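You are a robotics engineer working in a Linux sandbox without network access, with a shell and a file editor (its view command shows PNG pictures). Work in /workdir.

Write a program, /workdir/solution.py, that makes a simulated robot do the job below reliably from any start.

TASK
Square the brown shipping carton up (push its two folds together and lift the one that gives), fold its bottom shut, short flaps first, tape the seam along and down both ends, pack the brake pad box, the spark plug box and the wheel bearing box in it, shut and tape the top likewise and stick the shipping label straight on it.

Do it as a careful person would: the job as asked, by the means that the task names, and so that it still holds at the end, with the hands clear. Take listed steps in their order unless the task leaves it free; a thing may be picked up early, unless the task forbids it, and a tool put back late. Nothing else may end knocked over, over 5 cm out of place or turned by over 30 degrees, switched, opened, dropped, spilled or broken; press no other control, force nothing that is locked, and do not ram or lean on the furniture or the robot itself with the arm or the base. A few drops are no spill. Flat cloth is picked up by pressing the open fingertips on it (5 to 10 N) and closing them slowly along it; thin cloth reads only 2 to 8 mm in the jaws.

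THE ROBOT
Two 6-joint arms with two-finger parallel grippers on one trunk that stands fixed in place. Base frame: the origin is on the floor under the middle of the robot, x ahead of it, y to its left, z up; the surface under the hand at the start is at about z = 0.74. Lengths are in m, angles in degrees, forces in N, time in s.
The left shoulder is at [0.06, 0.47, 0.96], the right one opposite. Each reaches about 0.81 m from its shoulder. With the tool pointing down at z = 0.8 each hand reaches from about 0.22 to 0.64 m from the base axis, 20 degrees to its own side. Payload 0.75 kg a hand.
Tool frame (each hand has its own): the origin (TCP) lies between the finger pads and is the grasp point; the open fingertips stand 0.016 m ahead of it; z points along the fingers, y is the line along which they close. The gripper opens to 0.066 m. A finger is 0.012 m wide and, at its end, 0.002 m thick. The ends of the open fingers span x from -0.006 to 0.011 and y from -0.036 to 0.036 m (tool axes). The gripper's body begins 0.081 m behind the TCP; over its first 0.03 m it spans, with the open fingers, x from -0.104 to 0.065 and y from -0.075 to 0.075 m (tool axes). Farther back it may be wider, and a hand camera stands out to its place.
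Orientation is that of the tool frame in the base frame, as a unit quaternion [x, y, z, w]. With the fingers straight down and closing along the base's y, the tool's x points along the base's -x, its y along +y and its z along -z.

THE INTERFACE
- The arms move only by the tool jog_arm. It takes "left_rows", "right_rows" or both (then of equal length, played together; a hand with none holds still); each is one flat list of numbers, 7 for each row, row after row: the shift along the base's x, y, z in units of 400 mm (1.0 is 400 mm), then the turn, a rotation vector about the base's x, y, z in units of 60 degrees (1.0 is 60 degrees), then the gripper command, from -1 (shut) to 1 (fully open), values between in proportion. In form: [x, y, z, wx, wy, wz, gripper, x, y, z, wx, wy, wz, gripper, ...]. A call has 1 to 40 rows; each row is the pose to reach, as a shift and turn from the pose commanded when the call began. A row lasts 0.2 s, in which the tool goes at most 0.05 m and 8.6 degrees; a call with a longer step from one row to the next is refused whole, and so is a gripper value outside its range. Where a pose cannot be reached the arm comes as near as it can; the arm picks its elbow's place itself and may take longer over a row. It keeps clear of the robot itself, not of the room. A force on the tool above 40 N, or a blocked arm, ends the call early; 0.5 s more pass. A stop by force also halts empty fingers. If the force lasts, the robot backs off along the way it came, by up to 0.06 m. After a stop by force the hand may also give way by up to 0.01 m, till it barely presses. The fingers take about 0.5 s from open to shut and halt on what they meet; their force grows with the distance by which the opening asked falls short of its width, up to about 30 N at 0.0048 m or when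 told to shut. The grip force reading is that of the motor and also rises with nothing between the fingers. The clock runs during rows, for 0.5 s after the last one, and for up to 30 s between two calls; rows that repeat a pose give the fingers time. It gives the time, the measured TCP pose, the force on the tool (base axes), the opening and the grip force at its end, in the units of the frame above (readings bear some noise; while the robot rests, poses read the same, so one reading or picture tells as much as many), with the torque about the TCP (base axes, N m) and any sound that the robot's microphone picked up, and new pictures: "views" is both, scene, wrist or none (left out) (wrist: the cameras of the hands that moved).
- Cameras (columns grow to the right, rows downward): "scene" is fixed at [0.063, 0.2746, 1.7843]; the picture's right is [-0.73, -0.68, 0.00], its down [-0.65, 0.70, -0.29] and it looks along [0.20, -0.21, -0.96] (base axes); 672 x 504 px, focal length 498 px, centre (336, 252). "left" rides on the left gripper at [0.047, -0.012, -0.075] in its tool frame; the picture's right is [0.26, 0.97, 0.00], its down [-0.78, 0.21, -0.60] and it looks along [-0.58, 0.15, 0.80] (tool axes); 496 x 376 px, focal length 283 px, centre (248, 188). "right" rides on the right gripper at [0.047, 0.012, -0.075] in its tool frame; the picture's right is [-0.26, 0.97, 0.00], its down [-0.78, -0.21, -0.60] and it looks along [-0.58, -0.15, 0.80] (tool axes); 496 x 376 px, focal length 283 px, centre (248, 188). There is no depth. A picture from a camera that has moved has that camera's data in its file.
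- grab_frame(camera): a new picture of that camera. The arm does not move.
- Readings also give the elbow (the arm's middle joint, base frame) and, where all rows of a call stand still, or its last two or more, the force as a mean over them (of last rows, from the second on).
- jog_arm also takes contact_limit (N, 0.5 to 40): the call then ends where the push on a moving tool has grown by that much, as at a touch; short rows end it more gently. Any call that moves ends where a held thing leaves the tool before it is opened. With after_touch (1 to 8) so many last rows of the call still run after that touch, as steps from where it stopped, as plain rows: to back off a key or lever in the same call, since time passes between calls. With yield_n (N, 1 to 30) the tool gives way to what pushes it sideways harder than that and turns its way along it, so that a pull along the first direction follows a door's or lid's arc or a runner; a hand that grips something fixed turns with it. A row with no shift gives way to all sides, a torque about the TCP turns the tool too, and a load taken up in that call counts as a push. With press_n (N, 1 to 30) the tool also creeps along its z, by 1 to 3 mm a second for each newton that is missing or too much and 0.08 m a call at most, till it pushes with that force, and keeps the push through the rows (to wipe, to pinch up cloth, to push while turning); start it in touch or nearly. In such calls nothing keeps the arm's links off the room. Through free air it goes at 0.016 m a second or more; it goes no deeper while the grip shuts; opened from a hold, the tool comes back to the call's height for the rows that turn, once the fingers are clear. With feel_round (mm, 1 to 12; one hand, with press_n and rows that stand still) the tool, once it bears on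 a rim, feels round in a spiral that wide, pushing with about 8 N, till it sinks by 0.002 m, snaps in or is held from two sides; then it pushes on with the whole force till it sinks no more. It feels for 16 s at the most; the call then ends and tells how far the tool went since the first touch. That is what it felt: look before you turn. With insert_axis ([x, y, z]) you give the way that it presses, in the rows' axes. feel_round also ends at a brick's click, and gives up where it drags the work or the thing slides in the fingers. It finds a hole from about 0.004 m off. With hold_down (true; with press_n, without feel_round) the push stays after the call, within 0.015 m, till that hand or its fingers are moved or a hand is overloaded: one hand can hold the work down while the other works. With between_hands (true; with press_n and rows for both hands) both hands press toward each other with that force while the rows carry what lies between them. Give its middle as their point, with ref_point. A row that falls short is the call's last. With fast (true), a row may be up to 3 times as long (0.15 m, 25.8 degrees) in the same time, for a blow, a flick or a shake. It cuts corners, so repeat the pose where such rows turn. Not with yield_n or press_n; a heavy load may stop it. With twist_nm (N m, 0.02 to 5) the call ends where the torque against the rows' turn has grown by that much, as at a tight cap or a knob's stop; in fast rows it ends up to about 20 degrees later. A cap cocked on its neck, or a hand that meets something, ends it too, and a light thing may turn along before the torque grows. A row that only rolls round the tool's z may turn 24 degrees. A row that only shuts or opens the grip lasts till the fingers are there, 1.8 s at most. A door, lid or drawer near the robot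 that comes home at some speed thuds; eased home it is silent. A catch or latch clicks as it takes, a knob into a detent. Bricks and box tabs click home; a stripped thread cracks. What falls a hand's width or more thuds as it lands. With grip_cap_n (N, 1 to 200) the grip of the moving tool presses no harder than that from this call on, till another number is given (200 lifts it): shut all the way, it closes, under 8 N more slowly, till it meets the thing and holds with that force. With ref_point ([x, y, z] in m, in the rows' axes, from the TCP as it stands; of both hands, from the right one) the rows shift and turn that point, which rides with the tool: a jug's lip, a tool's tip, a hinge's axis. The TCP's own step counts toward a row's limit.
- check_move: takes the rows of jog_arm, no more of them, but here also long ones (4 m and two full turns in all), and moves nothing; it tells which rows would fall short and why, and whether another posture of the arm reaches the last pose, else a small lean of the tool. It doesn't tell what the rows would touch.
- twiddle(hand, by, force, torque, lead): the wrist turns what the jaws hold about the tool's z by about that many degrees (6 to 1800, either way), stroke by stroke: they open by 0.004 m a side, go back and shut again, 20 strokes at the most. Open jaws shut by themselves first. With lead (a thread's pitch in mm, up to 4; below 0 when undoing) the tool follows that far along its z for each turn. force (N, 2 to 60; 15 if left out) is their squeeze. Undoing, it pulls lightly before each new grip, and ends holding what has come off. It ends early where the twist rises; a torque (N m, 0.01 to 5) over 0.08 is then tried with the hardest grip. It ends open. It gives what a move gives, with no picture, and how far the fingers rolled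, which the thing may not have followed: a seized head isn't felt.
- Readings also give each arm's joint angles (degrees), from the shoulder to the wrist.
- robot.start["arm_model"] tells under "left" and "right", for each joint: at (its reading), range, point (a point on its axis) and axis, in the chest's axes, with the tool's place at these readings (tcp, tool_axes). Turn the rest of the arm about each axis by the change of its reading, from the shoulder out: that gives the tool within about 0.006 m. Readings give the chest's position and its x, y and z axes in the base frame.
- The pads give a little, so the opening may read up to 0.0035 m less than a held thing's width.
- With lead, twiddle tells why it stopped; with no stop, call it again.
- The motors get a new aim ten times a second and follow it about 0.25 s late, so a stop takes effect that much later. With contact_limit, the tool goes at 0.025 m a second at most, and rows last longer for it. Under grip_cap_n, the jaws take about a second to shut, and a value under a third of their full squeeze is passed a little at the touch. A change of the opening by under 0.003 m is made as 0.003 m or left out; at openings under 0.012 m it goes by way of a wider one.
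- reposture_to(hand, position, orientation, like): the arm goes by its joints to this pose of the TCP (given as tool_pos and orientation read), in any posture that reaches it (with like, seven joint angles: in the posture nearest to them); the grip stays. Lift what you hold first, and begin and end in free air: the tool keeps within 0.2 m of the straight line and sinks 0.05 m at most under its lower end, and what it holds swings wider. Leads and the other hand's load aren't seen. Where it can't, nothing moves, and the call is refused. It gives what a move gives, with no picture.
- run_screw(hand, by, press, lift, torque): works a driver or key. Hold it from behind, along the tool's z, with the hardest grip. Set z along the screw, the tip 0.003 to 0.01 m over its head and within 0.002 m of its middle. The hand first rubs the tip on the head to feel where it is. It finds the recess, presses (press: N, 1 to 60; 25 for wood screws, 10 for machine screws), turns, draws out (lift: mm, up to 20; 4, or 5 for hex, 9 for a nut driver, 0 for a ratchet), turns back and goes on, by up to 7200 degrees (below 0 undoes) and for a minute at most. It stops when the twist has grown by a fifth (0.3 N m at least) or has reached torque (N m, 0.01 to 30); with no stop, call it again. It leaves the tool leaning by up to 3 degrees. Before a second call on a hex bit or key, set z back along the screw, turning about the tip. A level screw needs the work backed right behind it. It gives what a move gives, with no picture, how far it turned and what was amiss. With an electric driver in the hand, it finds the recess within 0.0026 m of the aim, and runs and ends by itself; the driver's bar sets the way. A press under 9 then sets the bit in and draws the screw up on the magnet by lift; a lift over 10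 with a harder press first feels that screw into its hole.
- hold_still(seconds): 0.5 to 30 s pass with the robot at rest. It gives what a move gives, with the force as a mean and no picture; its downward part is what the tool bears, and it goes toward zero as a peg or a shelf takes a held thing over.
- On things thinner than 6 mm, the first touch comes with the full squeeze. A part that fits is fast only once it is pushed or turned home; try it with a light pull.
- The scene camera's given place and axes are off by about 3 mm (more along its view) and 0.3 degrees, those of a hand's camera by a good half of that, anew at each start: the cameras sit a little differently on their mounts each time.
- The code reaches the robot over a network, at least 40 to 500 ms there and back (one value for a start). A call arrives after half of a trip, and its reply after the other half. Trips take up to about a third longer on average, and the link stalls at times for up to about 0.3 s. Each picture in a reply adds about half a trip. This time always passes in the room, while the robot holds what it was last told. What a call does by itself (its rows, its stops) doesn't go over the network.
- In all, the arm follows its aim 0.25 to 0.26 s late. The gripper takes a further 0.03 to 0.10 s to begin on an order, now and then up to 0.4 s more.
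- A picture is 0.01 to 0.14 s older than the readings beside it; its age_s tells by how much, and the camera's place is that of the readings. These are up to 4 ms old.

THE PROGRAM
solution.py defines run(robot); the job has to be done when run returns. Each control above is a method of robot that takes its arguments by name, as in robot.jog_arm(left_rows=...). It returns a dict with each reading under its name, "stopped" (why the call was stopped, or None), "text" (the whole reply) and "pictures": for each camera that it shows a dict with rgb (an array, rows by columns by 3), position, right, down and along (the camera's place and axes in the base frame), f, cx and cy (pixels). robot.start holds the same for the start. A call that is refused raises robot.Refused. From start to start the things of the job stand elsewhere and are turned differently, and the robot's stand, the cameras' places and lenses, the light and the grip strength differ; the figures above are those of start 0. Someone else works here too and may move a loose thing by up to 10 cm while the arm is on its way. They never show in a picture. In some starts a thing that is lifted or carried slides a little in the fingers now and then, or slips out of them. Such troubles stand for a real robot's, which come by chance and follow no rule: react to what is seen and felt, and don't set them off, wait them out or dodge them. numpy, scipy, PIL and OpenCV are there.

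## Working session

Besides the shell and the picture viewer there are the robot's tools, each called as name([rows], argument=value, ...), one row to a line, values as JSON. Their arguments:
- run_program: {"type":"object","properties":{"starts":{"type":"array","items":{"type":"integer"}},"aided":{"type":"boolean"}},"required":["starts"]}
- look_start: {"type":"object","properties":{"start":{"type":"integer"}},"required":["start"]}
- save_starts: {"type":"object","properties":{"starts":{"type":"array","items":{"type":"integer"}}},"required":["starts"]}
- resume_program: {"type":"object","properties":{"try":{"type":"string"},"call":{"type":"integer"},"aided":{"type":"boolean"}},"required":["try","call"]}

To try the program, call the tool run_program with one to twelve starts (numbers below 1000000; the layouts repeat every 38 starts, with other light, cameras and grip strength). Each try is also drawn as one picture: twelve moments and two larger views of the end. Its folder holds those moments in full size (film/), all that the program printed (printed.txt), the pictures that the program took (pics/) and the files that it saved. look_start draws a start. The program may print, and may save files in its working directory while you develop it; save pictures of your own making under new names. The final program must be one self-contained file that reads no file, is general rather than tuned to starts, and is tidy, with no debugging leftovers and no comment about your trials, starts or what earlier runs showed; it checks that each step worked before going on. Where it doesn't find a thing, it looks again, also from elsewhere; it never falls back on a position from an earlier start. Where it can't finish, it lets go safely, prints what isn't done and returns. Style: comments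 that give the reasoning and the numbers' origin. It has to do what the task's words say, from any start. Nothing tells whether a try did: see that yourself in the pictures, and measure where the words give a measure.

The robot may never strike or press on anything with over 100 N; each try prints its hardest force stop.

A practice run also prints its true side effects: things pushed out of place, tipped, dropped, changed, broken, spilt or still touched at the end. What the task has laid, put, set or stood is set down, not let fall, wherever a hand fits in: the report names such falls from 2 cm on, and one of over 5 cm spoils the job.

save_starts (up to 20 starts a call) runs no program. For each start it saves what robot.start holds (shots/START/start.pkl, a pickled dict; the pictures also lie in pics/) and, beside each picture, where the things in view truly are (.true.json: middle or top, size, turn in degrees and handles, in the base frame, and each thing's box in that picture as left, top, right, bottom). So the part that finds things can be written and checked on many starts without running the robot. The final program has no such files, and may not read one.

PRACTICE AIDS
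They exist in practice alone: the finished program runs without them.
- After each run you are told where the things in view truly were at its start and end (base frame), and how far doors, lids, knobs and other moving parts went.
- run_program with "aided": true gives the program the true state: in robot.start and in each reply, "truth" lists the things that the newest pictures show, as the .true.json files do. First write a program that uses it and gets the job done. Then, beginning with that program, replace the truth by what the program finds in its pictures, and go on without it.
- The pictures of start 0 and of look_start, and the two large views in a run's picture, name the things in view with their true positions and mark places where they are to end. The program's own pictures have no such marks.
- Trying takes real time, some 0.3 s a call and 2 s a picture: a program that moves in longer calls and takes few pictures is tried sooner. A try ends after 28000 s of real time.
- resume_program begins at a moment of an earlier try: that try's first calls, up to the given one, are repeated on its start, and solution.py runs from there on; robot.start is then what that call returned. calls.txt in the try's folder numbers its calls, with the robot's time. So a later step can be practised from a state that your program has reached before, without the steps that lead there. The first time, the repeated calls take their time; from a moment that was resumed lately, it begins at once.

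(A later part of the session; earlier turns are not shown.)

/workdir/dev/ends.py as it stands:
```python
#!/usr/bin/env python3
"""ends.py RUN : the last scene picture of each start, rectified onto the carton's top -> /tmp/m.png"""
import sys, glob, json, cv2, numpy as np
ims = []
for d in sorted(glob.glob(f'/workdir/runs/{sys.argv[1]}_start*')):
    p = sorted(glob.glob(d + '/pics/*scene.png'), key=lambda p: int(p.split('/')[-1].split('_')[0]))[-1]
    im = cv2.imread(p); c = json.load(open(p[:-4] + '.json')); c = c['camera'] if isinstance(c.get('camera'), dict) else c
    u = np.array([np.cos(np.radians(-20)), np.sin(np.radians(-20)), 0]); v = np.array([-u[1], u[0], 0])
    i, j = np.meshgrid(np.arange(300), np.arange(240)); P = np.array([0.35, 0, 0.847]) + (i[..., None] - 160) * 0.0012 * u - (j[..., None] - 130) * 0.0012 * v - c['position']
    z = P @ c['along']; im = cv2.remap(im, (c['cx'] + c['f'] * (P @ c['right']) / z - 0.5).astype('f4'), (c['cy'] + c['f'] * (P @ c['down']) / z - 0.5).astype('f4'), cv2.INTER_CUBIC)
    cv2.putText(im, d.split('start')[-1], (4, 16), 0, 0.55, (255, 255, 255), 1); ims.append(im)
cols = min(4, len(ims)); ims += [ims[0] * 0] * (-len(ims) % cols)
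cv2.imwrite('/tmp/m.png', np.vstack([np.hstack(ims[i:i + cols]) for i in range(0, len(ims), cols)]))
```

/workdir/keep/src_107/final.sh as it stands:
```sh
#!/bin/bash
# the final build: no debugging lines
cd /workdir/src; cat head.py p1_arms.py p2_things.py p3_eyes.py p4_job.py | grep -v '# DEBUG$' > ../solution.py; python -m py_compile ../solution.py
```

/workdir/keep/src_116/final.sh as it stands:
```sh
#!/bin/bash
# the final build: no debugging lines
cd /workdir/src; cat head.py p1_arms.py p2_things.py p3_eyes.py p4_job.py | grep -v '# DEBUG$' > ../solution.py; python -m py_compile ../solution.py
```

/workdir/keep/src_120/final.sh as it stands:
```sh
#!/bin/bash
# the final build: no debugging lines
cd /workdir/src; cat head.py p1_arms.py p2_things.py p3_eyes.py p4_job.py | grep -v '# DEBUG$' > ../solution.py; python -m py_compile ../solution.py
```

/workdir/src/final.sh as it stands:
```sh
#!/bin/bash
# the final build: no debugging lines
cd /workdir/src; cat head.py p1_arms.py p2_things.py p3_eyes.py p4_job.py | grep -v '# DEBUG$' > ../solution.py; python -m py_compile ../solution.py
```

run_program(starts=[1050,1054,1057,1058,1062,1064])

```text
start 1050: the program ran to its end; ended at 1389 s after 571 calls; force stops 0; side effects: none; picture: runs/122_start1050/film.png
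truly, at the start (base frame, m): brown shipping carton middle [0.364, -0.064, 0.742], turned -65.0 degrees; brake pad box middle [0.404, 0.178, 0.755], turned -24.0 degrees; brown shipping carton inside top [0.323, -0.083, 0.828], turned -65.0 degrees; spark plug box middle [0.26, 0.211, 0.752], turned 111.0 degrees; wheel bearing box middle [0.306, -0.443, 0.752], turned -63.0 degrees; shipping label middle [0.436, 0.317, 0.815], turned -64.0 degrees; brown shipping carton back bottom flap middle [0.349, -0.258, 0.752], turned to 0.0 degrees (shut 90.0, open 0.0); brown shipping carton front bottom flap middle [0.279, -0.103, 0.742], turned to 0.0 degrees (shut 90.0, open 0.0); brown shipping carton left bottom flap middle [0.268, -0.07, 0.749], turned to 0.0 degrees (shut 90.0, open 0.0); brown shipping carton left top flap middle [0.431, 0.005, 0.749], turned to 0.0 degrees (shut 90.0, open 0.0); brown shipping carton left wall middle [0.349, -0.032, 0.749], turned to 2.0 degrees (shut 90.0, open 0.0); brown shipping carton back wall middle [0.435, -0.219, 0.752], turned to 178.0 degrees (shut 90.0, open 0.0); label feeder middle [0.459, 0.328, 0.777], turned -64.0 degrees; brown shipping carton front top flap middle [0.449, -0.025, 0.742], turned to 0.0 degrees (shut 90.0, open 0.0); brown shipping carton back top flap middle [0.52, -0.18, 0.752], turned to 0.0 degrees (shut 90.0, open 0.0); red tape gun middle [0.404, -0.448, 0.769], turned 16.0 degrees
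truly, at the end (base frame, m): brown shipping carton middle [0.332, -0.084, 0.792], turned 161.0 degrees; shipping label middle [0.367, 0.042, 0.845], turned -109.0 degrees; red tape gun middle [0.43, -0.447, 0.769], turned 17.0 degrees
truly, parts that move: brown shipping carton back bottom flap turns from 90 (shut) to 0 (open) degrees: 0 at the start, -2.1 to 90.4 on the way, 90 at the end; brown shipping carton front bottom flap turns from 90 (shut) to 0 (open) degrees: 0 at the start, -3.2 to 90.4 on the way, 90 at the end; brown shipping carton left bottom flap turns from 90 (shut) to 0 (open) degrees: 0 at the start, 0 to 153.9 on the way, 89.7 at the end; brown shipping carton left top flap turns from 90 (shut) to 0 (open) degrees: 0 at the start, -0.8 to 153.8 on the way, 93.9 at the end; brown shipping carton left wall turns from 90 (shut) to 0 (open) degrees: 2 at the start, 2 to 135 on the way, 87.8 at the end; brown shipping carton back wall turns from 90 (shut) to 0 (open) degrees: 178 at the start, 45 to 178 on the way, 92.2 at the end; brown shipping carton front top flap turns from 90 (shut) to 0 (open) degrees: 0 at the start, -1.2 to 90.4 on the way, 90.3 at the end; brown shipping carton back top flap turns from 90 (shut) to 0 (open) degrees: 0 at the start, -1.5 to 90.4 on the way, 90.3 at the end
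carton z 0.9128 Fz 1.3 3.0 My -0.06 | carton z 0.9044 Fz 1.0 2.9 My -0.11 | carton z 0.9021 Fz 5.7 7.9 My 0.07 | Trying to fold the bottom's short flaps: a hand does not get to its place.
gun at [ 0.402 -0.445  0.   ] 17 offset [0.02 0.   0.  ]

gun z 0.7704 Fz 0.7 -3.4 My -0.08 | gun z 0.7672 Fz 5.3 -2.8 My 0.1 | gun z 0.7665 Fz 14.5 -3.2 My 0.18 | gun z 0.7615 Fz 2.0 -2.8 My -0.05 | 
gun now [ 0.428 -0.442  0.   ] 18
carton z 0.888 Fz 4.8 0.6 My 0.02 | carton z 0.8843 Fz 6.9 4.1 My 0.13 | carton z 0.8837 Fz 11.0 5.3 My 0.38 | carton z 0.8432 Fz 3.9 2.1 My 0.08 | carton z 0.8396 Fz 7.2 5.0 My -0.04 | carton z 0.839 Fz 15.7 11.4 My -0.04 | 
gun z 0.7739 Fz 1.5 -2.9 My -0.21 | gun z 0.7684 Fz 2.3 -3.5 My -0.07 | gun z 0.7641 Fz 3.2 -3.0 My -0.02 | gun z 0.765 Fz 2.7 -3.5 My 0.13 | 
gun now [ 0.428 -0.445  0.   ] 18
All done.

start 1054: the program ran to its end; ended at 1372 s after 548 calls; force stops 0; side effects: none; picture: runs/122_start1054/film.png
truly, at the start (base frame, m): brown shipping carton middle [0.46, 0.05, 0.742], turned -101.0 degrees; brake pad box middle [0.38, 0.39, 0.755], turned 51.0 degrees; brown shipping carton inside top [0.416, 0.059, 0.828], turned -101.0 degrees; spark plug box middle [0.311, 0.248, 0.752], turned 145.0 degrees; wheel bearing box middle [0.259, -0.297, 0.752], turned -91.0 degrees; shipping label middle [0.536, 0.366, 0.815], turned -59.0 degrees; brown shipping carton back bottom flap middle [0.334, -0.098, 0.752], turned to 0.0 degrees (shut 90.0, open 0.0); brown shipping carton front bottom flap middle [0.368, 0.069, 0.742], turned to 0.0 degrees (shut 90.0, open 0.0); brown shipping carton left bottom flap middle [0.378, 0.103, 0.749], turned to 0.0 degrees (shut 90.0, open 0.0); brown shipping carton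 back wall middle [0.426, -0.116, 0.752], turned to 178.0 degrees (shut 90.0, open 0.0); brown shipping carton left wall middle [0.466, 0.085, 0.749], turned to 2.0 degrees (shut 90.0, open 0.0); label feeder middle [0.558, 0.38, 0.777], turned -59.0 degrees; brown shipping carton back top flap middle [0.518, -0.134, 0.752], turned to 0.0 degrees (shut 90.0, open 0.0); brown shipping carton front top flap middle [0.552, 0.032, 0.742], turned to 0.0 degrees (shut 90.0, open 0.0); brown shipping carton left top flap middle [0.555, 0.067, 0.749], turned to 0.0 degrees (shut 90.0, open 0.0); red tape gun middle [0.463, -0.338, 0.769], turned 0.0 degrees
truly, at the end (base frame, m): brown shipping carton middle [0.335, -0.099, 0.792], turned 160.0 degrees; shipping label middle [0.367, 0.023, 0.845], turned -110.0 degrees
truly, parts that move: brown shipping carton back bottom flap turns from 90 (shut) to 0 (open) degrees: 0 at the start, -2.2 to 90.4 on the way, 90.1 at the end; brown shipping carton front bottom flap turns from 90 (shut) to 0 (open) degrees: 0 at the start, -3.5 to 90.4 on the way, 90 at the end; brown shipping carton left bottom flap turns from 90 (shut) to 0 (open) degrees: 0 at the start, 0 to 152.3 on the way, 89.7 at the end; brown shipping carton back wall turns from 90 (shut) to 0 (open) degrees: 178 at the start, 45 to 178 on the way, 92.3 at the end; brown shipping carton left wall turns from 90 (shut) to 0 (open) degrees: 2 at the start, 2 to 135 on the way, 87.7 at the end; brown shipping carton back top flap turns from 90 (shut) to 0 (open) degrees: 0 at the start, -1.8 to 90.4 on the way, 90.3 at the end; brown shipping carton front top flap turns from 90 (shut) to 0 (open) degrees: 0 at the start, -4.1 to 90.4 on the way, 90.2 at the end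; brown shipping carton left top flap turns from 90 (shut) to 0 (open) degrees: 0 at the start, 0 to 151.3 on the way, 92.2 at the end
carton z 0.9067 Fz 2.0 2.0 My -0.09 | carton z 0.8998 Fz 1.4 3.2 My -0.03 | carton z 0.8975 Fz 7.2 6.2 My 0.19 | gun at [ 0.462 -0.337  0.   ] 1 offset [0. 0. 0.]

gun z 0.7651 Fz -0.3 -1.8 My -0.12 | gun z 0.7619 Fz 2.6 -2.7 My 0.05 | gun z 0.7603 Fz 8.9 -3.4 My 0.11 | gun z 0.7603 Fz -0.6 -3.2 My 0.0 | 
gun now [ 0.47  -0.335  0.   ] 2
carton z 0.8833 Fz 3.7 2.1 My 0.09 | carton z 0.8776 Fz 4.8 3.0 My 0.06 | carton z 0.8771 Fz 10.4 5.7 My 0.34 | carton z 0.8417 Fz 3.4 3.0 My 0.12 | carton z 0.8367 Fz 7.4 6.4 My -0.06 | carton z 0.8362 Fz 14.4 12.1 My -0.07 | 
gun z 0.7685 Fz 0.1 -2.5 My -0.19 | gun z 0.764 Fz 1.4 -1.8 My 0.01 | gun z 0.7586 Fz 2.6 -1.1 My -0.02 | gun z 0.7587 Fz 2.8 -2.5 My 0.08 | 
gun now [ 0.469 -0.337  0.   ] 2
All done.

start 1057: the program ran to its end; ended at 1368 s after 579 calls; force stops 0; side effects: none; picture: runs/122_start1057/film.png
truly, at the start (base frame, m): brown shipping carton middle [0.449, 0.052, 0.742], turned -109.0 degrees; brake pad box middle [0.396, 0.29, 0.755], turned 151.0 degrees; brown shipping carton inside top [0.406, 0.067, 0.828], turned -109.0 degrees; spark plug box middle [0.37, 0.416, 0.752], turned 0.0 degrees; wheel bearing box middle [0.32, -0.315, 0.752], turned -79.0 degrees; shipping label middle [0.551, 0.316, 0.815], turned -73.0 degrees; label feeder middle [0.576, 0.323, 0.777], turned -73.0 degrees; brown shipping carton back bottom flap middle [0.304, -0.077, 0.752], turned to 0.0 degrees (shut 90.0, open 0.0); brown shipping carton back wall middle [0.392, -0.108, 0.752], turned to 178.0 degrees (shut 90.0, open 0.0); brown shipping carton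 front bottom flap middle [0.36, 0.083, 0.742], turned to 0.0 degrees (shut 90.0, open 0.0); brown shipping carton left bottom flap middle [0.375, 0.115, 0.749], turned to 0.0 degrees (shut 90.0, open 0.0); brown shipping carton left wall middle [0.46, 0.085, 0.749], turned to 2.0 degrees (shut 90.0, open 0.0); brown shipping carton back top flap middle [0.481, -0.139, 0.752], turned to 0.0 degrees (shut 90.0, open 0.0); brown shipping carton left top flap middle [0.545, 0.056, 0.749], turned to 0.0 degrees (shut 90.0, open 0.0); brown shipping carton front top flap middle [0.537, 0.021, 0.742], turned to 0.0 degrees (shut 90.0, open 0.0)
truly, at the end (base frame, m): brown shipping carton middle [0.325, -0.092, 0.792], turned 161.0 degrees; shipping label middle [0.357, 0.031, 0.845], turned -108.0 degrees
truly, parts that move: brown shipping carton back bottom flap turns from 90 (shut) to 0 (open) degrees: 0 at the start, -3.9 to 90.3 on the way, 90 at the end; brown shipping carton back wall turns from 90 (shut) to 0 (open) degrees: 178 at the start, 45 to 178 on the way, 92.2 at the end; brown shipping carton front bottom flap turns from 90 (shut) to 0 (open) degrees: 0 at the start, -6 to 90.4 on the way, 90 at the end; brown shipping carton left bottom flap turns from 90 (shut) to 0 (open) degrees: 0 at the start, 0 to 154.5 on the way, 89.7 at the end; brown shipping carton left wall turns from 90 (shut) to 0 (open) degrees: 2 at the start, 2 to 135 on the way, 87.8 at the end; brown shipping carton back top flap turns from 90 (shut) to 0 (open) degrees: 0 at the start, -1 to 90.4 on the way, 90.3 at the end; brown shipping carton left top flap turns from 90 (shut) to 0 (open) degrees: 0 at the start, 0 to 153.2 on the way, 93.5 at the end; brown shipping carton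 front top flap turns from 90 (shut) to 0 (open) degrees: 0 at the start, -3.2 to 90.4 on the way, 90.3 at the end
carton z 0.9053 Fz 0.3 3.7 My -0.03 | carton z 0.8997 Fz 1.7 4.9 My -0.05 | carton z 0.8936 Fz 1.1 6.2 My -0.01 | gun at [ 0.51 -0.3   0.  ] 2 offset [0.02 0.   0.  ]

gun z 0.7672 Fz 2.0 -3.0 My -0.24 | gun z 0.7625 Fz 3.4 -2.7 My -0.22 | gun z 0.76 Fz 7.1 -3.7 My 0.28 | gun z 0.7588 Fz 3.3 -2.6 My 0.07 | 
gun now [ 0.534 -0.296  0.   ] 3
carton z 0.8834 Fz 5.8 2.6 My 0.14 | carton z 0.8828 Fz 10.2 6.7 My 0.39 | carton z 0.8394 Fz 5.3 5.8 My -0.05 | carton z 0.839 Fz 11.5 12.7 My -0.1 | 
gun z 0.763 Fz 0.5 -2.6 My 0.09 | gun z 0.7614 Fz 2.4 -3.4 My -0.08 | gun z 0.7586 Fz 6.2 -3.8 My 0.38 | gun z 0.7579 Fz 2.3 -3.2 My -0.08 | 
gun now [ 0.534 -0.3    0.   ] 4
All done.

start 1058: the program ran to its end; ended at 1428 s after 620 calls; force stops 0; side effects: none; picture: runs/122_start1058/film.png
truly, at the start (base frame, m): brown shipping carton middle [0.406, 0.033, 0.742], turned -91.0 degrees; brake pad box middle [0.293, 0.298, 0.755], turned -118.0 degrees; brown shipping carton inside top [0.362, 0.034, 0.828], turned -91.0 degrees; spark plug box middle [0.304, 0.417, 0.752], turned -157.0 degrees; wheel bearing box middle [0.324, -0.294, 0.752], turned -112.0 degrees; shipping label middle [0.524, 0.319, 0.815], turned -89.0 degrees; label feeder middle [0.55, 0.319, 0.777], turned -89.0 degrees; brown shipping carton back bottom flap middle [0.309, -0.135, 0.752], turned to 0.0 degrees (shut 90.0, open 0.0); brown shipping carton front bottom flap middle [0.312, 0.035, 0.742], turned to 0.0 degrees (shut 90.0, open 0.0); brown shipping carton left bottom flap middle [0.317, 0.07, 0.749], turned to 0.0 degrees (shut 90.0, open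 0.0); brown shipping carton left wall middle [0.407, 0.068, 0.749], turned to 2.0 degrees (shut 90.0, open 0.0); brown shipping carton back wall middle [0.403, -0.137, 0.752], turned to 178.0 degrees (shut 90.0, open 0.0); brown shipping carton left top flap middle [0.497, 0.066, 0.749], turned to 0.0 degrees (shut 90.0, open 0.0); brown shipping carton back top flap middle [0.497, -0.139, 0.752], turned to 0.0 degrees (shut 90.0, open 0.0); brown shipping carton front top flap middle [0.5, 0.031, 0.742], turned to 0.0 degrees (shut 90.0, open 0.0)
truly, at the end (base frame, m): brown shipping carton middle [0.341, -0.104, 0.792], turned 162.0 degrees; shipping label middle [0.374, 0.021, 0.845], turned -109.0 degrees; red tape gun middle [0.434, -0.357, 0.769], turned -2.0 degrees
truly, parts that move: brown shipping carton back bottom flap turns from 90 (shut) to 0 (open) degrees: 0 at the start, -3 to 90.4 on the way, 90.2 at the end; brown shipping carton front bottom flap turns from 90 (shut) to 0 (open) degrees: 0 at the start, -4.8 to 90.4 on the way, 90 at the end; brown shipping carton left bottom flap turns from 90 (shut) to 0 (open) degrees: 0 at the start, 0 to 153.5 on the way, 89.7 at the end; brown shipping carton left wall turns from 90 (shut) to 0 (open) degrees: 2 at the start, 2 to 135 on the way, 87.8 at the end; brown shipping carton back wall turns from 90 (shut) to 0 (open) degrees: 178 at the start, 45 to 178 on the way, 92.2 at the end; brown shipping carton left top flap turns from 90 (shut) to 0 (open) degrees: 0 at the start, 0 to 154.2 on the way, 94.1 at the end; brown shipping carton back top flap turns from 90 (shut) to 0 (open) degrees: 0 at the start, -1.3 to 90.4 on the way, 90.3 at the end; brown shipping carton front top flap turns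 from 90 (shut) to 0 (open) degrees: 0 at the start, -2.8 to 90.4 on the way, 90.3 at the end
carton z 0.903 Fz 0.6 3.8 My -0.07 | carton z 0.8939 Fz 2.2 3.4 My -0.04 | carton z 0.8919 Fz 5.4 7.0 My 0.14 | gun at [ 0.41  -0.359  0.   ] 0 offset [0.02 0.   0.  ]

gun z 0.7686 Fz -0.4 -1.9 My -0.21 | gun z 0.7624 Fz 3.1 -1.9 My 0.04 | gun z 0.7612 Fz 6.8 -1.8 My 0.14 | gun z 0.7596 Fz 3.6 -2.1 My 0.14 | 
gun now [ 0.437 -0.361  0.   ] 0
carton z 0.8849 Fz 3.1 1.6 My 0.01 | carton z 0.8842 Fz 9.2 3.7 My 0.36 | carton z 0.8804 Fz 11.6 5.9 My 0.06 | carton z 0.846 Fz 4.8 2.4 My 0.09 | carton z 0.8444 Fz 10.6 8.9 My -0.08 | Trying to tape the top: the tape has torn.

gun z 0.7681 Fz 1.7 -2.9 My -0.2 | gun z 0.7626 Fz 2.4 -2.8 My 0.0 | gun z 0.7596 Fz 7.6 -2.9 My 0.23 | gun z 0.7592 Fz 2.4 -2.5 My 0.04 | 

gun z 0.7685 Fz 2.0 -3.0 My -0.17 | gun z 0.7633 Fz 3.1 -3.0 My 0.01 | gun z 0.7596 Fz 5.9 -2.5 My 0.06 | gun z 0.7592 Fz 2.3 -3.2 My -0.01 | 
gun now [ 0.436 -0.359  0.   ] -1
All done.

start 1062: the program ran to its end; ended at 1635 s after 674 calls; force stops 0; side effects: none; picture: runs/122_start1062/film.png
truly, at the start (base frame, m): brake pad box middle [0.342, 0.279, 0.755], turned 4.0 degrees; brown shipping carton inside top [0.367, 0.094, 0.828], turned -85.0 degrees; spark plug box middle [0.343, 0.403, 0.752], turned 172.0 degrees; wheel bearing box middle [0.271, -0.302, 0.752], turned -81.0 degrees; shipping label middle [0.53, 0.365, 0.815], turned -66.0 degrees; label feeder middle [0.554, 0.375, 0.777], turned -66.0 degrees; brown shipping carton back bottom flap middle [0.334, -0.08, 0.752], turned to 0.0 degrees (shut 90.0, open 0.0); brown shipping carton front bottom flap middle [0.318, 0.089, 0.742], turned to 0.0 degrees (shut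 90.0, open 0.0); brown shipping carton back wall middle [0.428, -0.071, 0.752], turned to 178.0 degrees (shut 90.0, open 0.0); brown shipping carton left bottom flap middle [0.319, 0.124, 0.749], turned to 0.0 degrees (shut 90.0, open 0.0); brown shipping carton left top flap middle [0.498, 0.142, 0.749], turned to 0.0 degrees (shut 90.0, open 0.0); brown shipping carton left wall middle [0.408, 0.133, 0.749], turned to 2.0 degrees (shut 90.0, open 0.0); brown shipping carton front top flap middle [0.505, 0.107, 0.742], turned to 0.0 degrees (shut 90.0, open 0.0); brown shipping carton back top flap middle [0.521, -0.062, 0.752], turned to 0.0 degrees (shut 90.0, open 0.0); red tape gun middle [0.462, -0.284, 0.769], turned 12.0 degrees; leaflet middle [0.77, 0.098, 0.873], turned -91.0 degrees
truly, at the end (base frame, m): shipping label middle [0.375, 0.037, 0.845], turned -108.0 degrees
truly, parts that move: brown shipping carton back bottom flap turns from 90 (shut) to 0 (open) degrees: 0 at the start, -3.4 to 90.4 on the way, 90 at the end; brown shipping carton front bottom flap turns from 90 (shut) to 0 (open) degrees: 0 at the start, -5.9 to 90.4 on the way, 90 at the end; brown shipping carton back wall turns from 90 (shut) to 0 (open) degrees: 178 at the start, 45 to 178 on the way, 92.2 at the end; brown shipping carton left bottom flap turns from 90 (shut) to 0 (open) degrees: 0 at the start, 0 to 153.7 on the way, 89.7 at the end; brown shipping carton left top flap turns from 90 (shut) to 0 (open) degrees: 0 at the start, 0 to 154.1 on the way, 94 at the end; brown shipping carton left wall turns from 90 (shut) to 0 (open) degrees: 2 at the start, 2 to 135 on the way, 87.8 at the end; brown shipping carton front top flap turns from 90 (shut) to 0 (open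) degrees: 0 at the start, -1.8 to 90.4 on the way, 90.3 at the end; brown shipping carton back top flap turns from 90 (shut) to 0 (open) degrees: 0 at the start, -0.9 to 90.4 on the way, 90.3 at the end
carton z 0.9149 Fz 1.7 3.3 My -0.1 | carton z 0.9091 Fz 1.8 2.6 My -0.1 | carton z 0.9013 Fz 1.5 3.5 My -0.04 | gun at [ 0.466 -0.283  0.   ] 13 offset [0.01 0.   0.  ]

gun z 0.7714 Fz 2.0 -2.5 My -0.22 | gun z 0.7667 Fz 2.5 -2.7 My 0.01 | gun z 0.7653 Fz 7.2 -2.3 My 0.18 | gun z 0.7648 Fz -1.9 -3.1 My -0.1 | 
gun now [ 0.486 -0.281  0.   ] 14
carton z 0.8917 Fz 3.3 0.8 My 0.08 | carton z 0.889 Fz 8.7 3.9 My 0.26 | carton z 0.8834 Fz 9.0 6.1 My 0.18 | carton z 0.8493 Fz 3.9 2.4 My 0.12 | carton z 0.8476 Fz 8.7 5.7 My 0.06 | carton z 0.8471 Fz 16.4 11.5 My 0.15 | Trying to tape the top: the tape has torn.

gun z 0.7714 Fz 1.4 -2.9 My -0.08 | gun z 0.7675 Fz 3.5 -2.9 My 0.02 | gun z 0.766 Fz 7.2 -2.4 My 0.22 | gun z 0.7661 Fz 0.7 -3.0 My -0.04 | 
Trying to tape the top: stopped in row 6 (right hand): the held thing left the tool; the commanded pose is now the measured one.

gun z 0.7757 Fz 2.8 -2.2 My -0.27 | gun z 0.7709 Fz 2.0 -3.0 My -0.14 | gun z 0.7674 Fz 3.8 -1.7 My 0.07 | gun z 0.7679 Fz 4.1 -2.7 My 0.12 | 
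gun now [ 0.484 -0.279  0.   ] 13
All done.

start 1064: the program ran to its end; ended at 1446 s after 634 calls; force stops 0; side effects: none; picture: runs/122_start1064/film.png
truly, at the start (base frame, m): brake pad box middle [0.339, 0.373, 0.755], turned 102.0 degrees; brown shipping carton inside top [0.262, 0.083, 0.828], turned -59.0 degrees; spark plug box middle [0.229, 0.303, 0.752], turned -72.0 degrees; wheel bearing box middle [0.249, -0.267, 0.752], turned -99.0 degrees; shipping label middle [0.52, 0.364, 0.815], turned -82.0 degrees; brown shipping carton back bottom flap middle [0.307, -0.088, 0.752], turned to 0.0 degrees (shut 90.0, open 0.0); label feeder middle [0.546, 0.367, 0.777], turned -82.0 degrees; brown shipping carton back wall middle [0.388, -0.04, 0.752], turned to 178.0 degrees (shut 90.0, open 0.0); brown shipping carton front bottom flap middle [0.22, 0.058, 0.742], turned to 0.0 degrees (shut 90.0, open 0.0); brown shipping carton left bottom flap middle [0.206, 0.09, 0.749], turned to 0.0 degrees (shut 90.0, open 0.0); brown shipping carton left wall middle [0.283, 0.136, 0.749], turned to 2.0 degrees (shut 90.0, open 0.0); brown shipping carton back top flap middle [0.468, 0.008, 0.752], turned to 0.0 degrees (shut 90.0, open 0.0); brown shipping carton front top flap middle [0.381, 0.154, 0.742], turned to 0.0 degrees (shut 90.0, open 0.0); brown shipping carton left top flap middle [0.36, 0.182, 0.749], turned to 0.0 degrees (shut 90.0, open 0.0); red tape gun middle [0.389, -0.254, 0.769], turned 22.0 degrees
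truly, at the end (base frame, m): brown shipping carton middle [0.326, -0.099, 0.792], turned 159.0 degrees; shipping label middle [0.368, 0.023, 0.845], turned -110.0 degrees
truly, parts that move: brown shipping carton back bottom flap turns from 90 (shut) to 0 (open) degrees: 0 at the start, -3.5 to 90.4 on the way, 90.2 at the end; brown shipping carton back wall turns from 90 (shut) to 0 (open) degrees: 178 at the start, 45 to 178 on the way, 92.2 at the end; brown shipping carton front bottom flap turns from 90 (shut) to 0 (open) degrees: 0 at the start, -5.6 to 90.4 on the way, 90 at the end; brown shipping carton left bottom flap turns from 90 (shut) to 0 (open) degrees: 0 at the start, 0 to 153.3 on the way, 89.7 at the end; brown shipping carton left wall turns from 90 (shut) to 0 (open) degrees: 2 at the start, 2 to 135 on the way, 87.8 at the end; brown shipping carton back top flap turns from 90 (shut) to 0 (open) degrees: 0 at the start, -2.5 to 90.4 on the way, 90.3 at the end; brown shipping carton front top flap turns from 90 (shut) to 0 (open) degrees: 0 at the start, -5.3 to 90.4 on the way, 90.3 at the end; brown shipping carton left top flap turns from 90 (shut) to 0 (open) degrees: 0 at the start, -2.2 to 154.1 on the way, 94 at the end
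carton z 0.9025 Fz 1.9 1.5 My -0.03 | carton z 0.8962 Fz 2.4 1.9 My -0.04 | carton z 0.8929 Fz 8.2 4.3 My 0.32 | gun at [ 0.39  -0.252  0.   ] 24 offset [0.01 0.   0.  ]
Trying to tape the bottom: the tape has torn.

gun z 0.7715 Fz 1.3 -3.9 My -0.22 | gun z 0.7666 Fz 2.2 -3.4 My -0.09 | gun z 0.7628 Fz 5.9 -3.5 My 0.08 | gun z 0.7628 Fz 0.2 -3.0 My -0.03 | 

gun z 0.7712 Fz 0.3 -4.4 My -0.2 | gun z 0.7667 Fz 1.6 -3.3 My -0.1 | gun z 0.7649 Fz 7.0 -3.2 My 0.09 | gun z 0.765 Fz -0.2 -2.8 My 0.02 | 
gun now [ 0.405 -0.248  0.   ] 24
carton z 0.8838 Fz 3.3 2.8 My 0.09 | carton z 0.8801 Fz 7.7 3.5 My 0.19 | carton z 0.8789 Fz 15.0 10.0 My 0.49 | carton z 0.8405 Fz 3.4 2.9 My 0.1 | carton z 0.8357 Fz 7.2 6.4 My 0.18 | carton z 0.835 Fz 12.8 10.4 My -0.04 | 
gun z 0.7706 Fz 1.7 -2.5 My -0.01 | gun z 0.7703 Fz 10.1 -3.5 My -0.11 | gun z 0.7699 Fz 15.9 -4.3 My -0.02 | gun z 0.7699 Fz 0.8 -2.8 My 0.05 | 
gun now [ 0.407 -0.246  0.   ] 25
All done.
```

```bash
cd /workdir && src/final.sh && python dev/tapes.py 122 && cp /tmp/m.png /tmp/t.png && python dev/ends.py 122 && python - <<'E'
from PIL import Image
a,b=Image.open('/tmp/t.png'),Image.open('/tmp/m.png')
m=Image.new('RGB',(max(a.width,b.width),a.height+b.height)); m.paste(a,(0,0)); m.paste(b,(0,a.height)); m.save('/tmp/m.png')
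E
for s in 1058 1062 1064; do echo $s; ls runs/122_start$s/pics | grep png | sed 's/.png//; s/_scene/s/; s/_left/l/; s/_right/r/' | tr '\n' ' '; echo; done; grep -l "torn" runs/1[01][0-9]_*/printed.txt runs/12*/printed.txt; sed -n '/^class Strip/,/def withdraw/p' src/p4_job.py | grep -v DEBUG | tail -125
```

```text
1058
000l 000r 000s 003s 004s 008l 013l 018l 023l 030r 035r 040r 045r 049s 050s 051s 054s 065s 067s 112s 113s 116s 132s 133s 135s 147s 148s 151s 163s 165s 182s 183s 187r 188r 202s 210l 213l 227l 229l 248l 252l 282s 283s 286s 300s 303s 330s 331s 332s 336l 347s 364s 365s 371l 378s 395s 396s 402r 409s 424s 425s 428s 439s 441s 457s 458s 462r 463r 479s 487l 490l 504l 506l 532s 533s 537r 538r 550s 555l 558l 570l 572l 591l 594l 626s 627s 630l 658s 
1062
000l 000r 000s 003s 004s 008l 013l 018l 023l 030r 035r 040r 045r 049s 050s 051s 054s 065s 068s 078s 086s 087s 089s 133s 134s 139s 155s 156s 158s 170s 173s 183s 184s 187s 201s 203s 221s 222s 227r 228r 247s 253l 256l 271l 273l 293l 296l 331s 332s 335s 349s 354s 368s 369s 370s 376l 383s 398s 399s 403l 411s 426s 427s 431r 439s 455s 456s 459s 472s 474s 492s 493s 497r 498r 515s 524l 529l 561s 562s 566r 567r 580s 581s 585r 586r 603s 609l 612l 622l 624l 645l 648l 681s 682s 685l 713s 
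1064
000l 000r 000s 003s 004s 008l 013l 018l 023l 030r 035r 040r 045r 049s 050s 051s 054s 065s 068s 079s 081s 125s 126s 129s 143s 144s 146s 156s 157s 160s 173s 175s 194s 195s 199r 200r 216s 225l 230l 264s 265s 269r 270r 284s 293l 295l 309l 312l 330l 333l 366s 367s 370s 382s 385s 399s 400s 401s 406l 414s 430s 431s 439s 444l 452s 469s 470s 476r 489s 504s 505s 508s 521s 523s 541s 542s 546r 547r 559s 565l 570l 582l 584l 603l 606l 637s 638s 643l 673s 
runs/108_start1026/printed.txt
runs/108_start29/printed.txt
runs/115_start1/printed.txt
runs/115_start20/printed.txt
runs/122_start1058/printed.txt
runs/122_start1062/printed.txt
runs/122_start1064/printed.txt
class Strip:
    """One strip of tape: up the far wall, along the seam and down the near wall, while the left hand
    holds the flaps down. The tape takes hold from about 5 N on a wall and 9 N on the springy top, with
    the roller square to the card and within some 15 mm of the seam. It is heard to rip off the roll
    every 26 mm, and to snap when it is cut. The gun is a long lever on the arm's errors, so the left
    hand's camera has to tell where the roller is."""

    END = HALF_LONG + BOARD + ROLLER_RADIUS     # where the roller's axis is when it runs on a wall
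    STEEP = 63                                  # with less rake, the blade is near the wall; with more, the hand meets the platform

    def __init__(self, job, carton):
        self.job, self.rig, self.left, self.right, self.carton = job, job.rig, job.left, job.right, carton
        self.top = job.hinge + BOARD
        self.upright = np.c_[-Z, carton.u, -carton.v]       # the gun's axes with its handle straight up
        self.off = np.zeros(3)      # what to add to the roller's place to get the arm's aim
        self.lean = 0               # of the handle, to the right
        self.aside = 0.0            # how far left of the seam the roller is aimed
        self.camera = None          # the left camera's pose while that hand stands astride the seam

    def pressing(self, along, across, height, axes, opening, newtons):
        return (*at(self.carton(along, across, self.top + height), axes, TIP + 0.004 * X), opening, -newtons * Z)

    def astride(self, height, newtons=0):
        return self.pressing(-0.03 - height / 2, 0, height, tilt(self.carton.yaw, 38), OPEN, newtons)

    def beside(self, height, newtons=0):
        return self.pressing(-0.03, 0.06, height, tilt(self.carton.yaw - 50, 45), 0.0, newtons)

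    def behind(self, height, newtons=0):
        return self.pressing(-0.06, 0, height, rot(self.carton.u, -6) @ tilt(self.carton.yaw - 180, 24), OPEN, newtons)

    def roller(self, along, height, rake, forward=0, down=0):
        """Rake: how far the handle leans ahead of the roller, from upright."""
        axes = self.upright @ rot(Z, rake) @ rot(Y, self.lean) @ self.job.seat
        pose = at(self.carton(along, self.aside, self.top + height) + self.off, axes, self.right.contact)
        return self.right.within_reach(*pose, None, forward * self.carton.u - down * Z, about=self.right.contact)

    def roll(self, *steps, speed=0.03, wait=0):
        """Gives what was heard on the way."""
        before = len(self.rig.heard)
        self.rig.move({self.right: [self.roller(*step) for step in steps]}, speed=speed, turn=15, touching=True, wait=wait)
        return self.rig.heard[before:]

    def check_whole(self):
        if 'snap' in self.rig.heard:
            raise Trouble('the tape has torn')

    def hover(self, *step, speed=0.05):
        self.rig.place({self.right: self.roller(*step)}, within=0.002, speed=speed)

    def feel(self, direction):
        """Take the surface to be where the roller has come to rest."""
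        self.off -= direction * (self.right.lag() @ direction)

    def seen(self, place, swing):
        """The roller is at this place, and the gun has swung to the left by this angle about its grip."""
        pivot = self.job.seat.T @ rot(Y, swing) @ self.job.seat
        self.job.seat, self.right.contact = self.job.seat @ pivot.T, pivot @ self.right.contact
        self.off = self.right.point() - place

    def picture(self, ahead):
        card = corners(np.arange(-3, 4) * 0.006 - (0.02 if ahead > 0 else 0.06), [-0.034, -0.03, 0.03, 0.034], [self.top])
        return View(self.rig.look('left'), self.carton.placed(card))

    def view(self, ahead):
        view = self.picture(ahead)
        if not any(view.settle_on(self.carton, self.top, ahead, taped) for taped in ((False, True) if ahead > 0 else (True,))):
            raise Trouble('the seam is not where it should be')
        return view

    def roller_ahead(self, view):
        return find_swing(view, self.right.pos - self.off, self.right.axes @ self.job.seat.T)

    def sight_ahead(self):
        """Tells how far the roller was beside the seam."""
        self.hover(0.125, 0.04, 0, speed=0.15)
        view = self.view(1)
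        self.camera = view.eye, view.axes
        place, swing, share = self.roller_ahead(view)
        if share < 0.4:
            return np.inf
        self.seen(place, swing)
        return abs((place - self.carton.centre) @ self.carton.v)

    def steer(self):
        """Under load the roller creeps off the seam by up to 13 mm. It takes some 20 mm of its way
        to follow the hand back, so only a part of that is made up at a time."""
        view = self.picture(1)
        view.eye, view.axes = self.camera       # the gun now hides the end of the carton
        place, _, share = self.roller_ahead(view)
        if share > 0.4:
            self.aside -= 0.7 * np.clip((place - self.carton.centre) @ self.carton.v - 0.0015, -0.015, 0.015)

    def sight_back(self, aside):
        """On the way here the handle keeps to the seam and the roller swings off it. Afterwards
        the roller runs that far aside to the left."""
        self.hover(-0.16, 0.014, self.STEEP)
        thought = self.right.point() - self.off
        place, match = find_roller(self.view(-1), self.carton, thought)
        if match < 0.6:
            raise Trouble('the roller is not to be seen')
        place = place - aside * self.carton.v
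        self.seen(place, math.degrees((place - thought) @ self.carton.v / (GUN_ROLLER - GUN_GRIP)[0]))

    def lay(self):
        rig, left, right, end = self.rig, self.left, self.right, self.END
        rig.travel({right: [self.roller(0.125, 0.12, 0), self.roller(end, 0, 0), self.roller(0, 0, 9), self.roller(-end, -0.05, self.STEEP)]})
        if abs(right.width - 0.022) > 0.002:
            raise Trouble('the gun has slid in the hand')
        rig.travel({left: self.astride(0.12)})
        self.job.confirm(self.carton)
        rig.place({left: self.astride(0.055)}, speed=0.1)
        rig.move({left: [self.astride(0.035, 1), self.astride(0, 12), self.astride(0, 18)]}, speed=0.03, touching=True)
        self.sight_ahead()
        if not any(self.sight_ahead() < 0.008 for _ in range(3)):
            raise Trouble('the gun does not sit in the hand as it should')
        self.far_wall()
        self.seam()
        rig.move({left: [self.beside(0), self.beside(0.05)]}, speed=0.06)
        rig.travel({left: [self.behind(0.05), self.behind(0)]})
        rig.move({left: [self.behind(0.006), self.behind(0, 16)]}, speed=0.04, touching=True)
        self.near_wall()

    def withdraw(self):
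```

View /tmp/m.png

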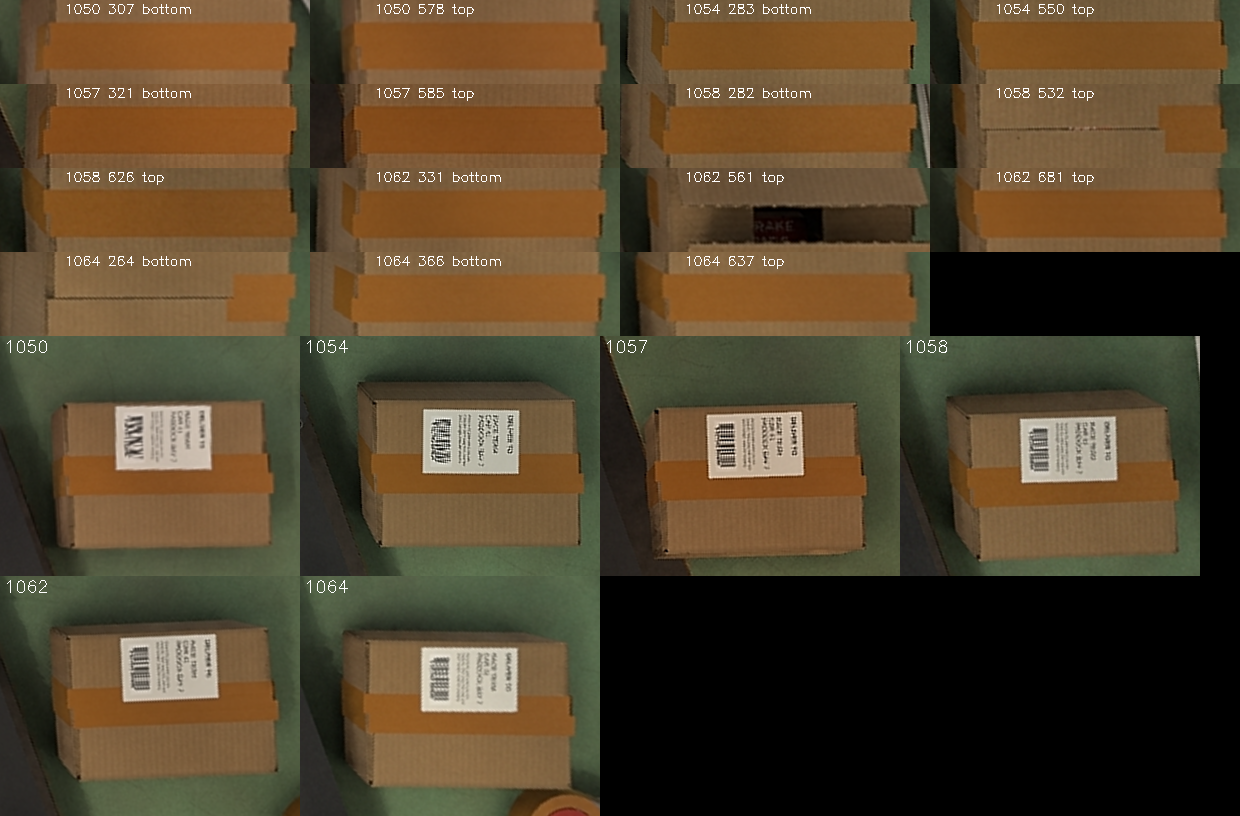

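```bash
cd /workdir && python - <<'E'
from PIL import Image, ImageDraw
L=[(1058,n) for n in (487,490,504,506,555,558,570,572)]+[(1062,n) for n in (524,529,609,612)]+[(1064,n) for n in (225,230,293,295)]
W,H=330,250
m=Image.new('RGB',(W*4,H*4))
for i,(s,n) in enumerate(L):
    im=Image.open(f'/workdir/runs/122_start{s}/pics/{n}_left.png').convert('RGB').resize((W,H))
    ImageDraw.Draw(im).text((5,5),f'{s} {n}',fill='white')
    m.paste(im,((i%4)*W,(i//4)*H))
m.save('/tmp/m.png')
E
for s in 1062 1064; do echo $s; awk '{t=$2; printf "%s:%.1f%s ", $1, t-p, ($4=="grab_frame"?"G":""); p=t}' runs/122_start$s/calls.txt | tr ' ' '\n' | sed -n "$([ $s = 1062 ] && echo 488,525 || echo 200,240)p" | tr '\n' ' '; echo; done
```

```text
1062
488:0.9 489:0.2G 490:1.6 491:1.0 492:0.9 493:0.9 494:0.3G 495:2.9 496:1.2 497:0.9 498:0.9 499:1.0 500:0.9 501:2.2 502:1.3 503:3.8 504:1.7 505:3.3 506:8.6 507:1.4 508:0.9 509:9.1 510:5.6 511:0.9 512:8.3 513:3.8 514:1.1 515:1.0 516:0.9 517:0.9 518:2.0 519:1.1 520:1.2 521:2.9 522:2.0 523:9.1 524:3.1 525:0.2G 
1064
200:0.7 201:0.8 202:0.1G 203:2.6 204:1.0 205:0.8 206:0.8 207:0.9 208:2.0 209:1.2 210:3.8 211:2.0 212:1.4 213:1.6 214:2.5 215:3.2 216:7.9 217:1.0 218:0.8 219:8.9 220:8.0 221:4.0 222:1.0 223:0.8 224:0.8 225:0.8 226:1.7 227:1.0 228:1.2 229:2.6 230:1.8 231:7.3 232:3.0 233:0.1G 234:0.4G 235:6.9 236:3.8 237:1.8 238:0.1G 239:0.2G 240:0.9 
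```

View /tmp/m.png

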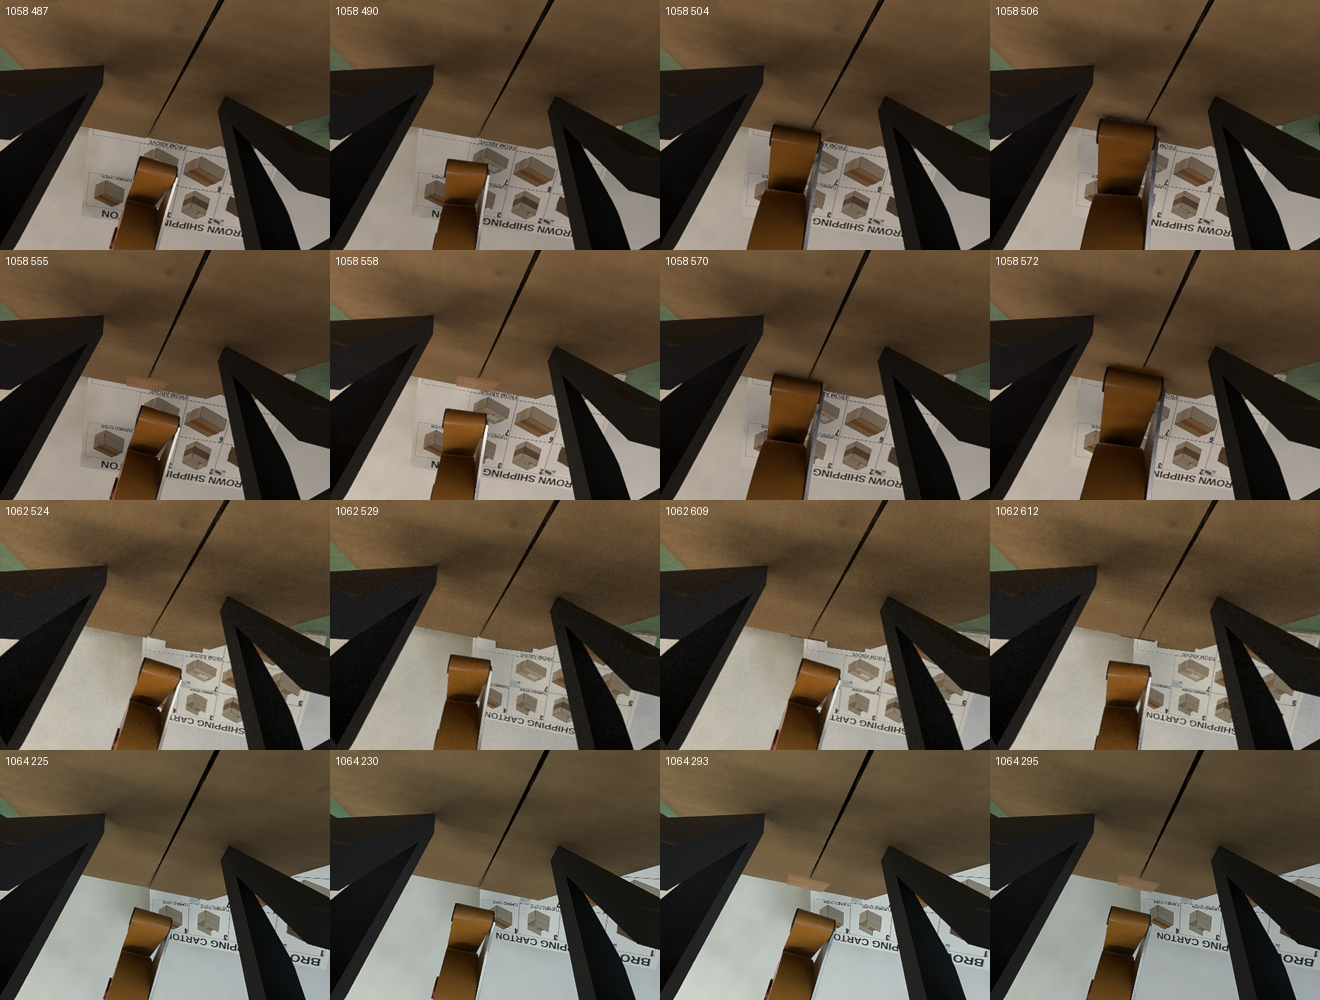

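```bash
cd /workdir && src/final.sh && diff keep/final_120.py solution.py; grep -c DEBUG solution.py; cp solution.py keep/final_123.py; rm -rf keep/src_123; cp -r src keep/src_123
```

```text
127a128
>         self.force = np.array(reading[self.name + '_wrist_force'], float)
418c419,420
<         """Go down through poses(height) till the hands stay behind, as the table bears their load. Gives the last height."""
---
>         """Go down through poses(height) till the hands stay behind, as the table bears their load, or are
>         pushed up by more than the joints' friction accounts for. Gives the last height."""
422c424
<         hanging = lag()
---
>         hanging, pushes = lag(), []
425c427,428
<             if lag() < hanging - 0.004:
---
>             pushes.append(np.mean([arm.force[2] for arm in poses(0)]))
>             if lag() < hanging - 0.004 or pushes[-1] > min(pushes[0], 8) + 12:
529a533,535
>     def rim(self):
>         return self.middle + corners(np.linspace(-1, 1, 5), [-1, 1], [0]) * self.half @ self.axes.T
> 
1478c1484
<         self.gun_home = self.gun_home or Spot(np.maximum(grip[:2], [0.362, -1]), gun.yaw + turn)      # nearer, the hand meets the platform
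---
>         self.gun_home = self.gun_home or Spot(grip + self.gun_offset(gun), gun.yaw + turn)
1485a1492,1499
>     def gun_offset(self, gun):
>         """How far from its place it is put back, so that neither it nor the hand comes down on a neighbour."""
>         grip, obstacles = gun(*GUN_GRIP[:2], GUN_MIDDLE + GUN_GRIP[2]), self.obstacles('gun')
>         points = np.vstack([hand_points(grip, tilt(gun.yaw, 38, 180))] + [block.rim() for block in blocks('gun', gun)])
>         least = [0.362 - grip[0], -1, 0]        # nearer, the hand meets the platform
>         return max((np.maximum(distance * heading(a), least) for distance in (0, 0.01, 0.02) for a in range(0, 360, 45)),
>                    key=lambda shift: min(clearance(points + shift, obstacles), 0.018) - 0.1 * np.linalg.norm(shift))
> 
1515c1529,1532
<         rig, hand, grip, axes = self.rig, self.right, self.gun_home(0, 0, GUN_MIDDLE + GUN_GRIP[2]), rot(Z, self.gun_home.yaw) @ GUN_SEAT
---
>         """It is level when the hand leans 44 degrees, but then the hand's body comes down as low as a box's top."""
>         rig, hand, grip = self.rig, self.right, self.gun_home(0, 0, GUN_MIDDLE + GUN_GRIP[2])
>         axes = max((tilt(self.gun_home.yaw, lean, 180) for lean in (44, 41, 38)),
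>                    key=lambda axes: min(clearance(hand_points(grip, axes), self.obstacles('gun')), 0.018))
0
```

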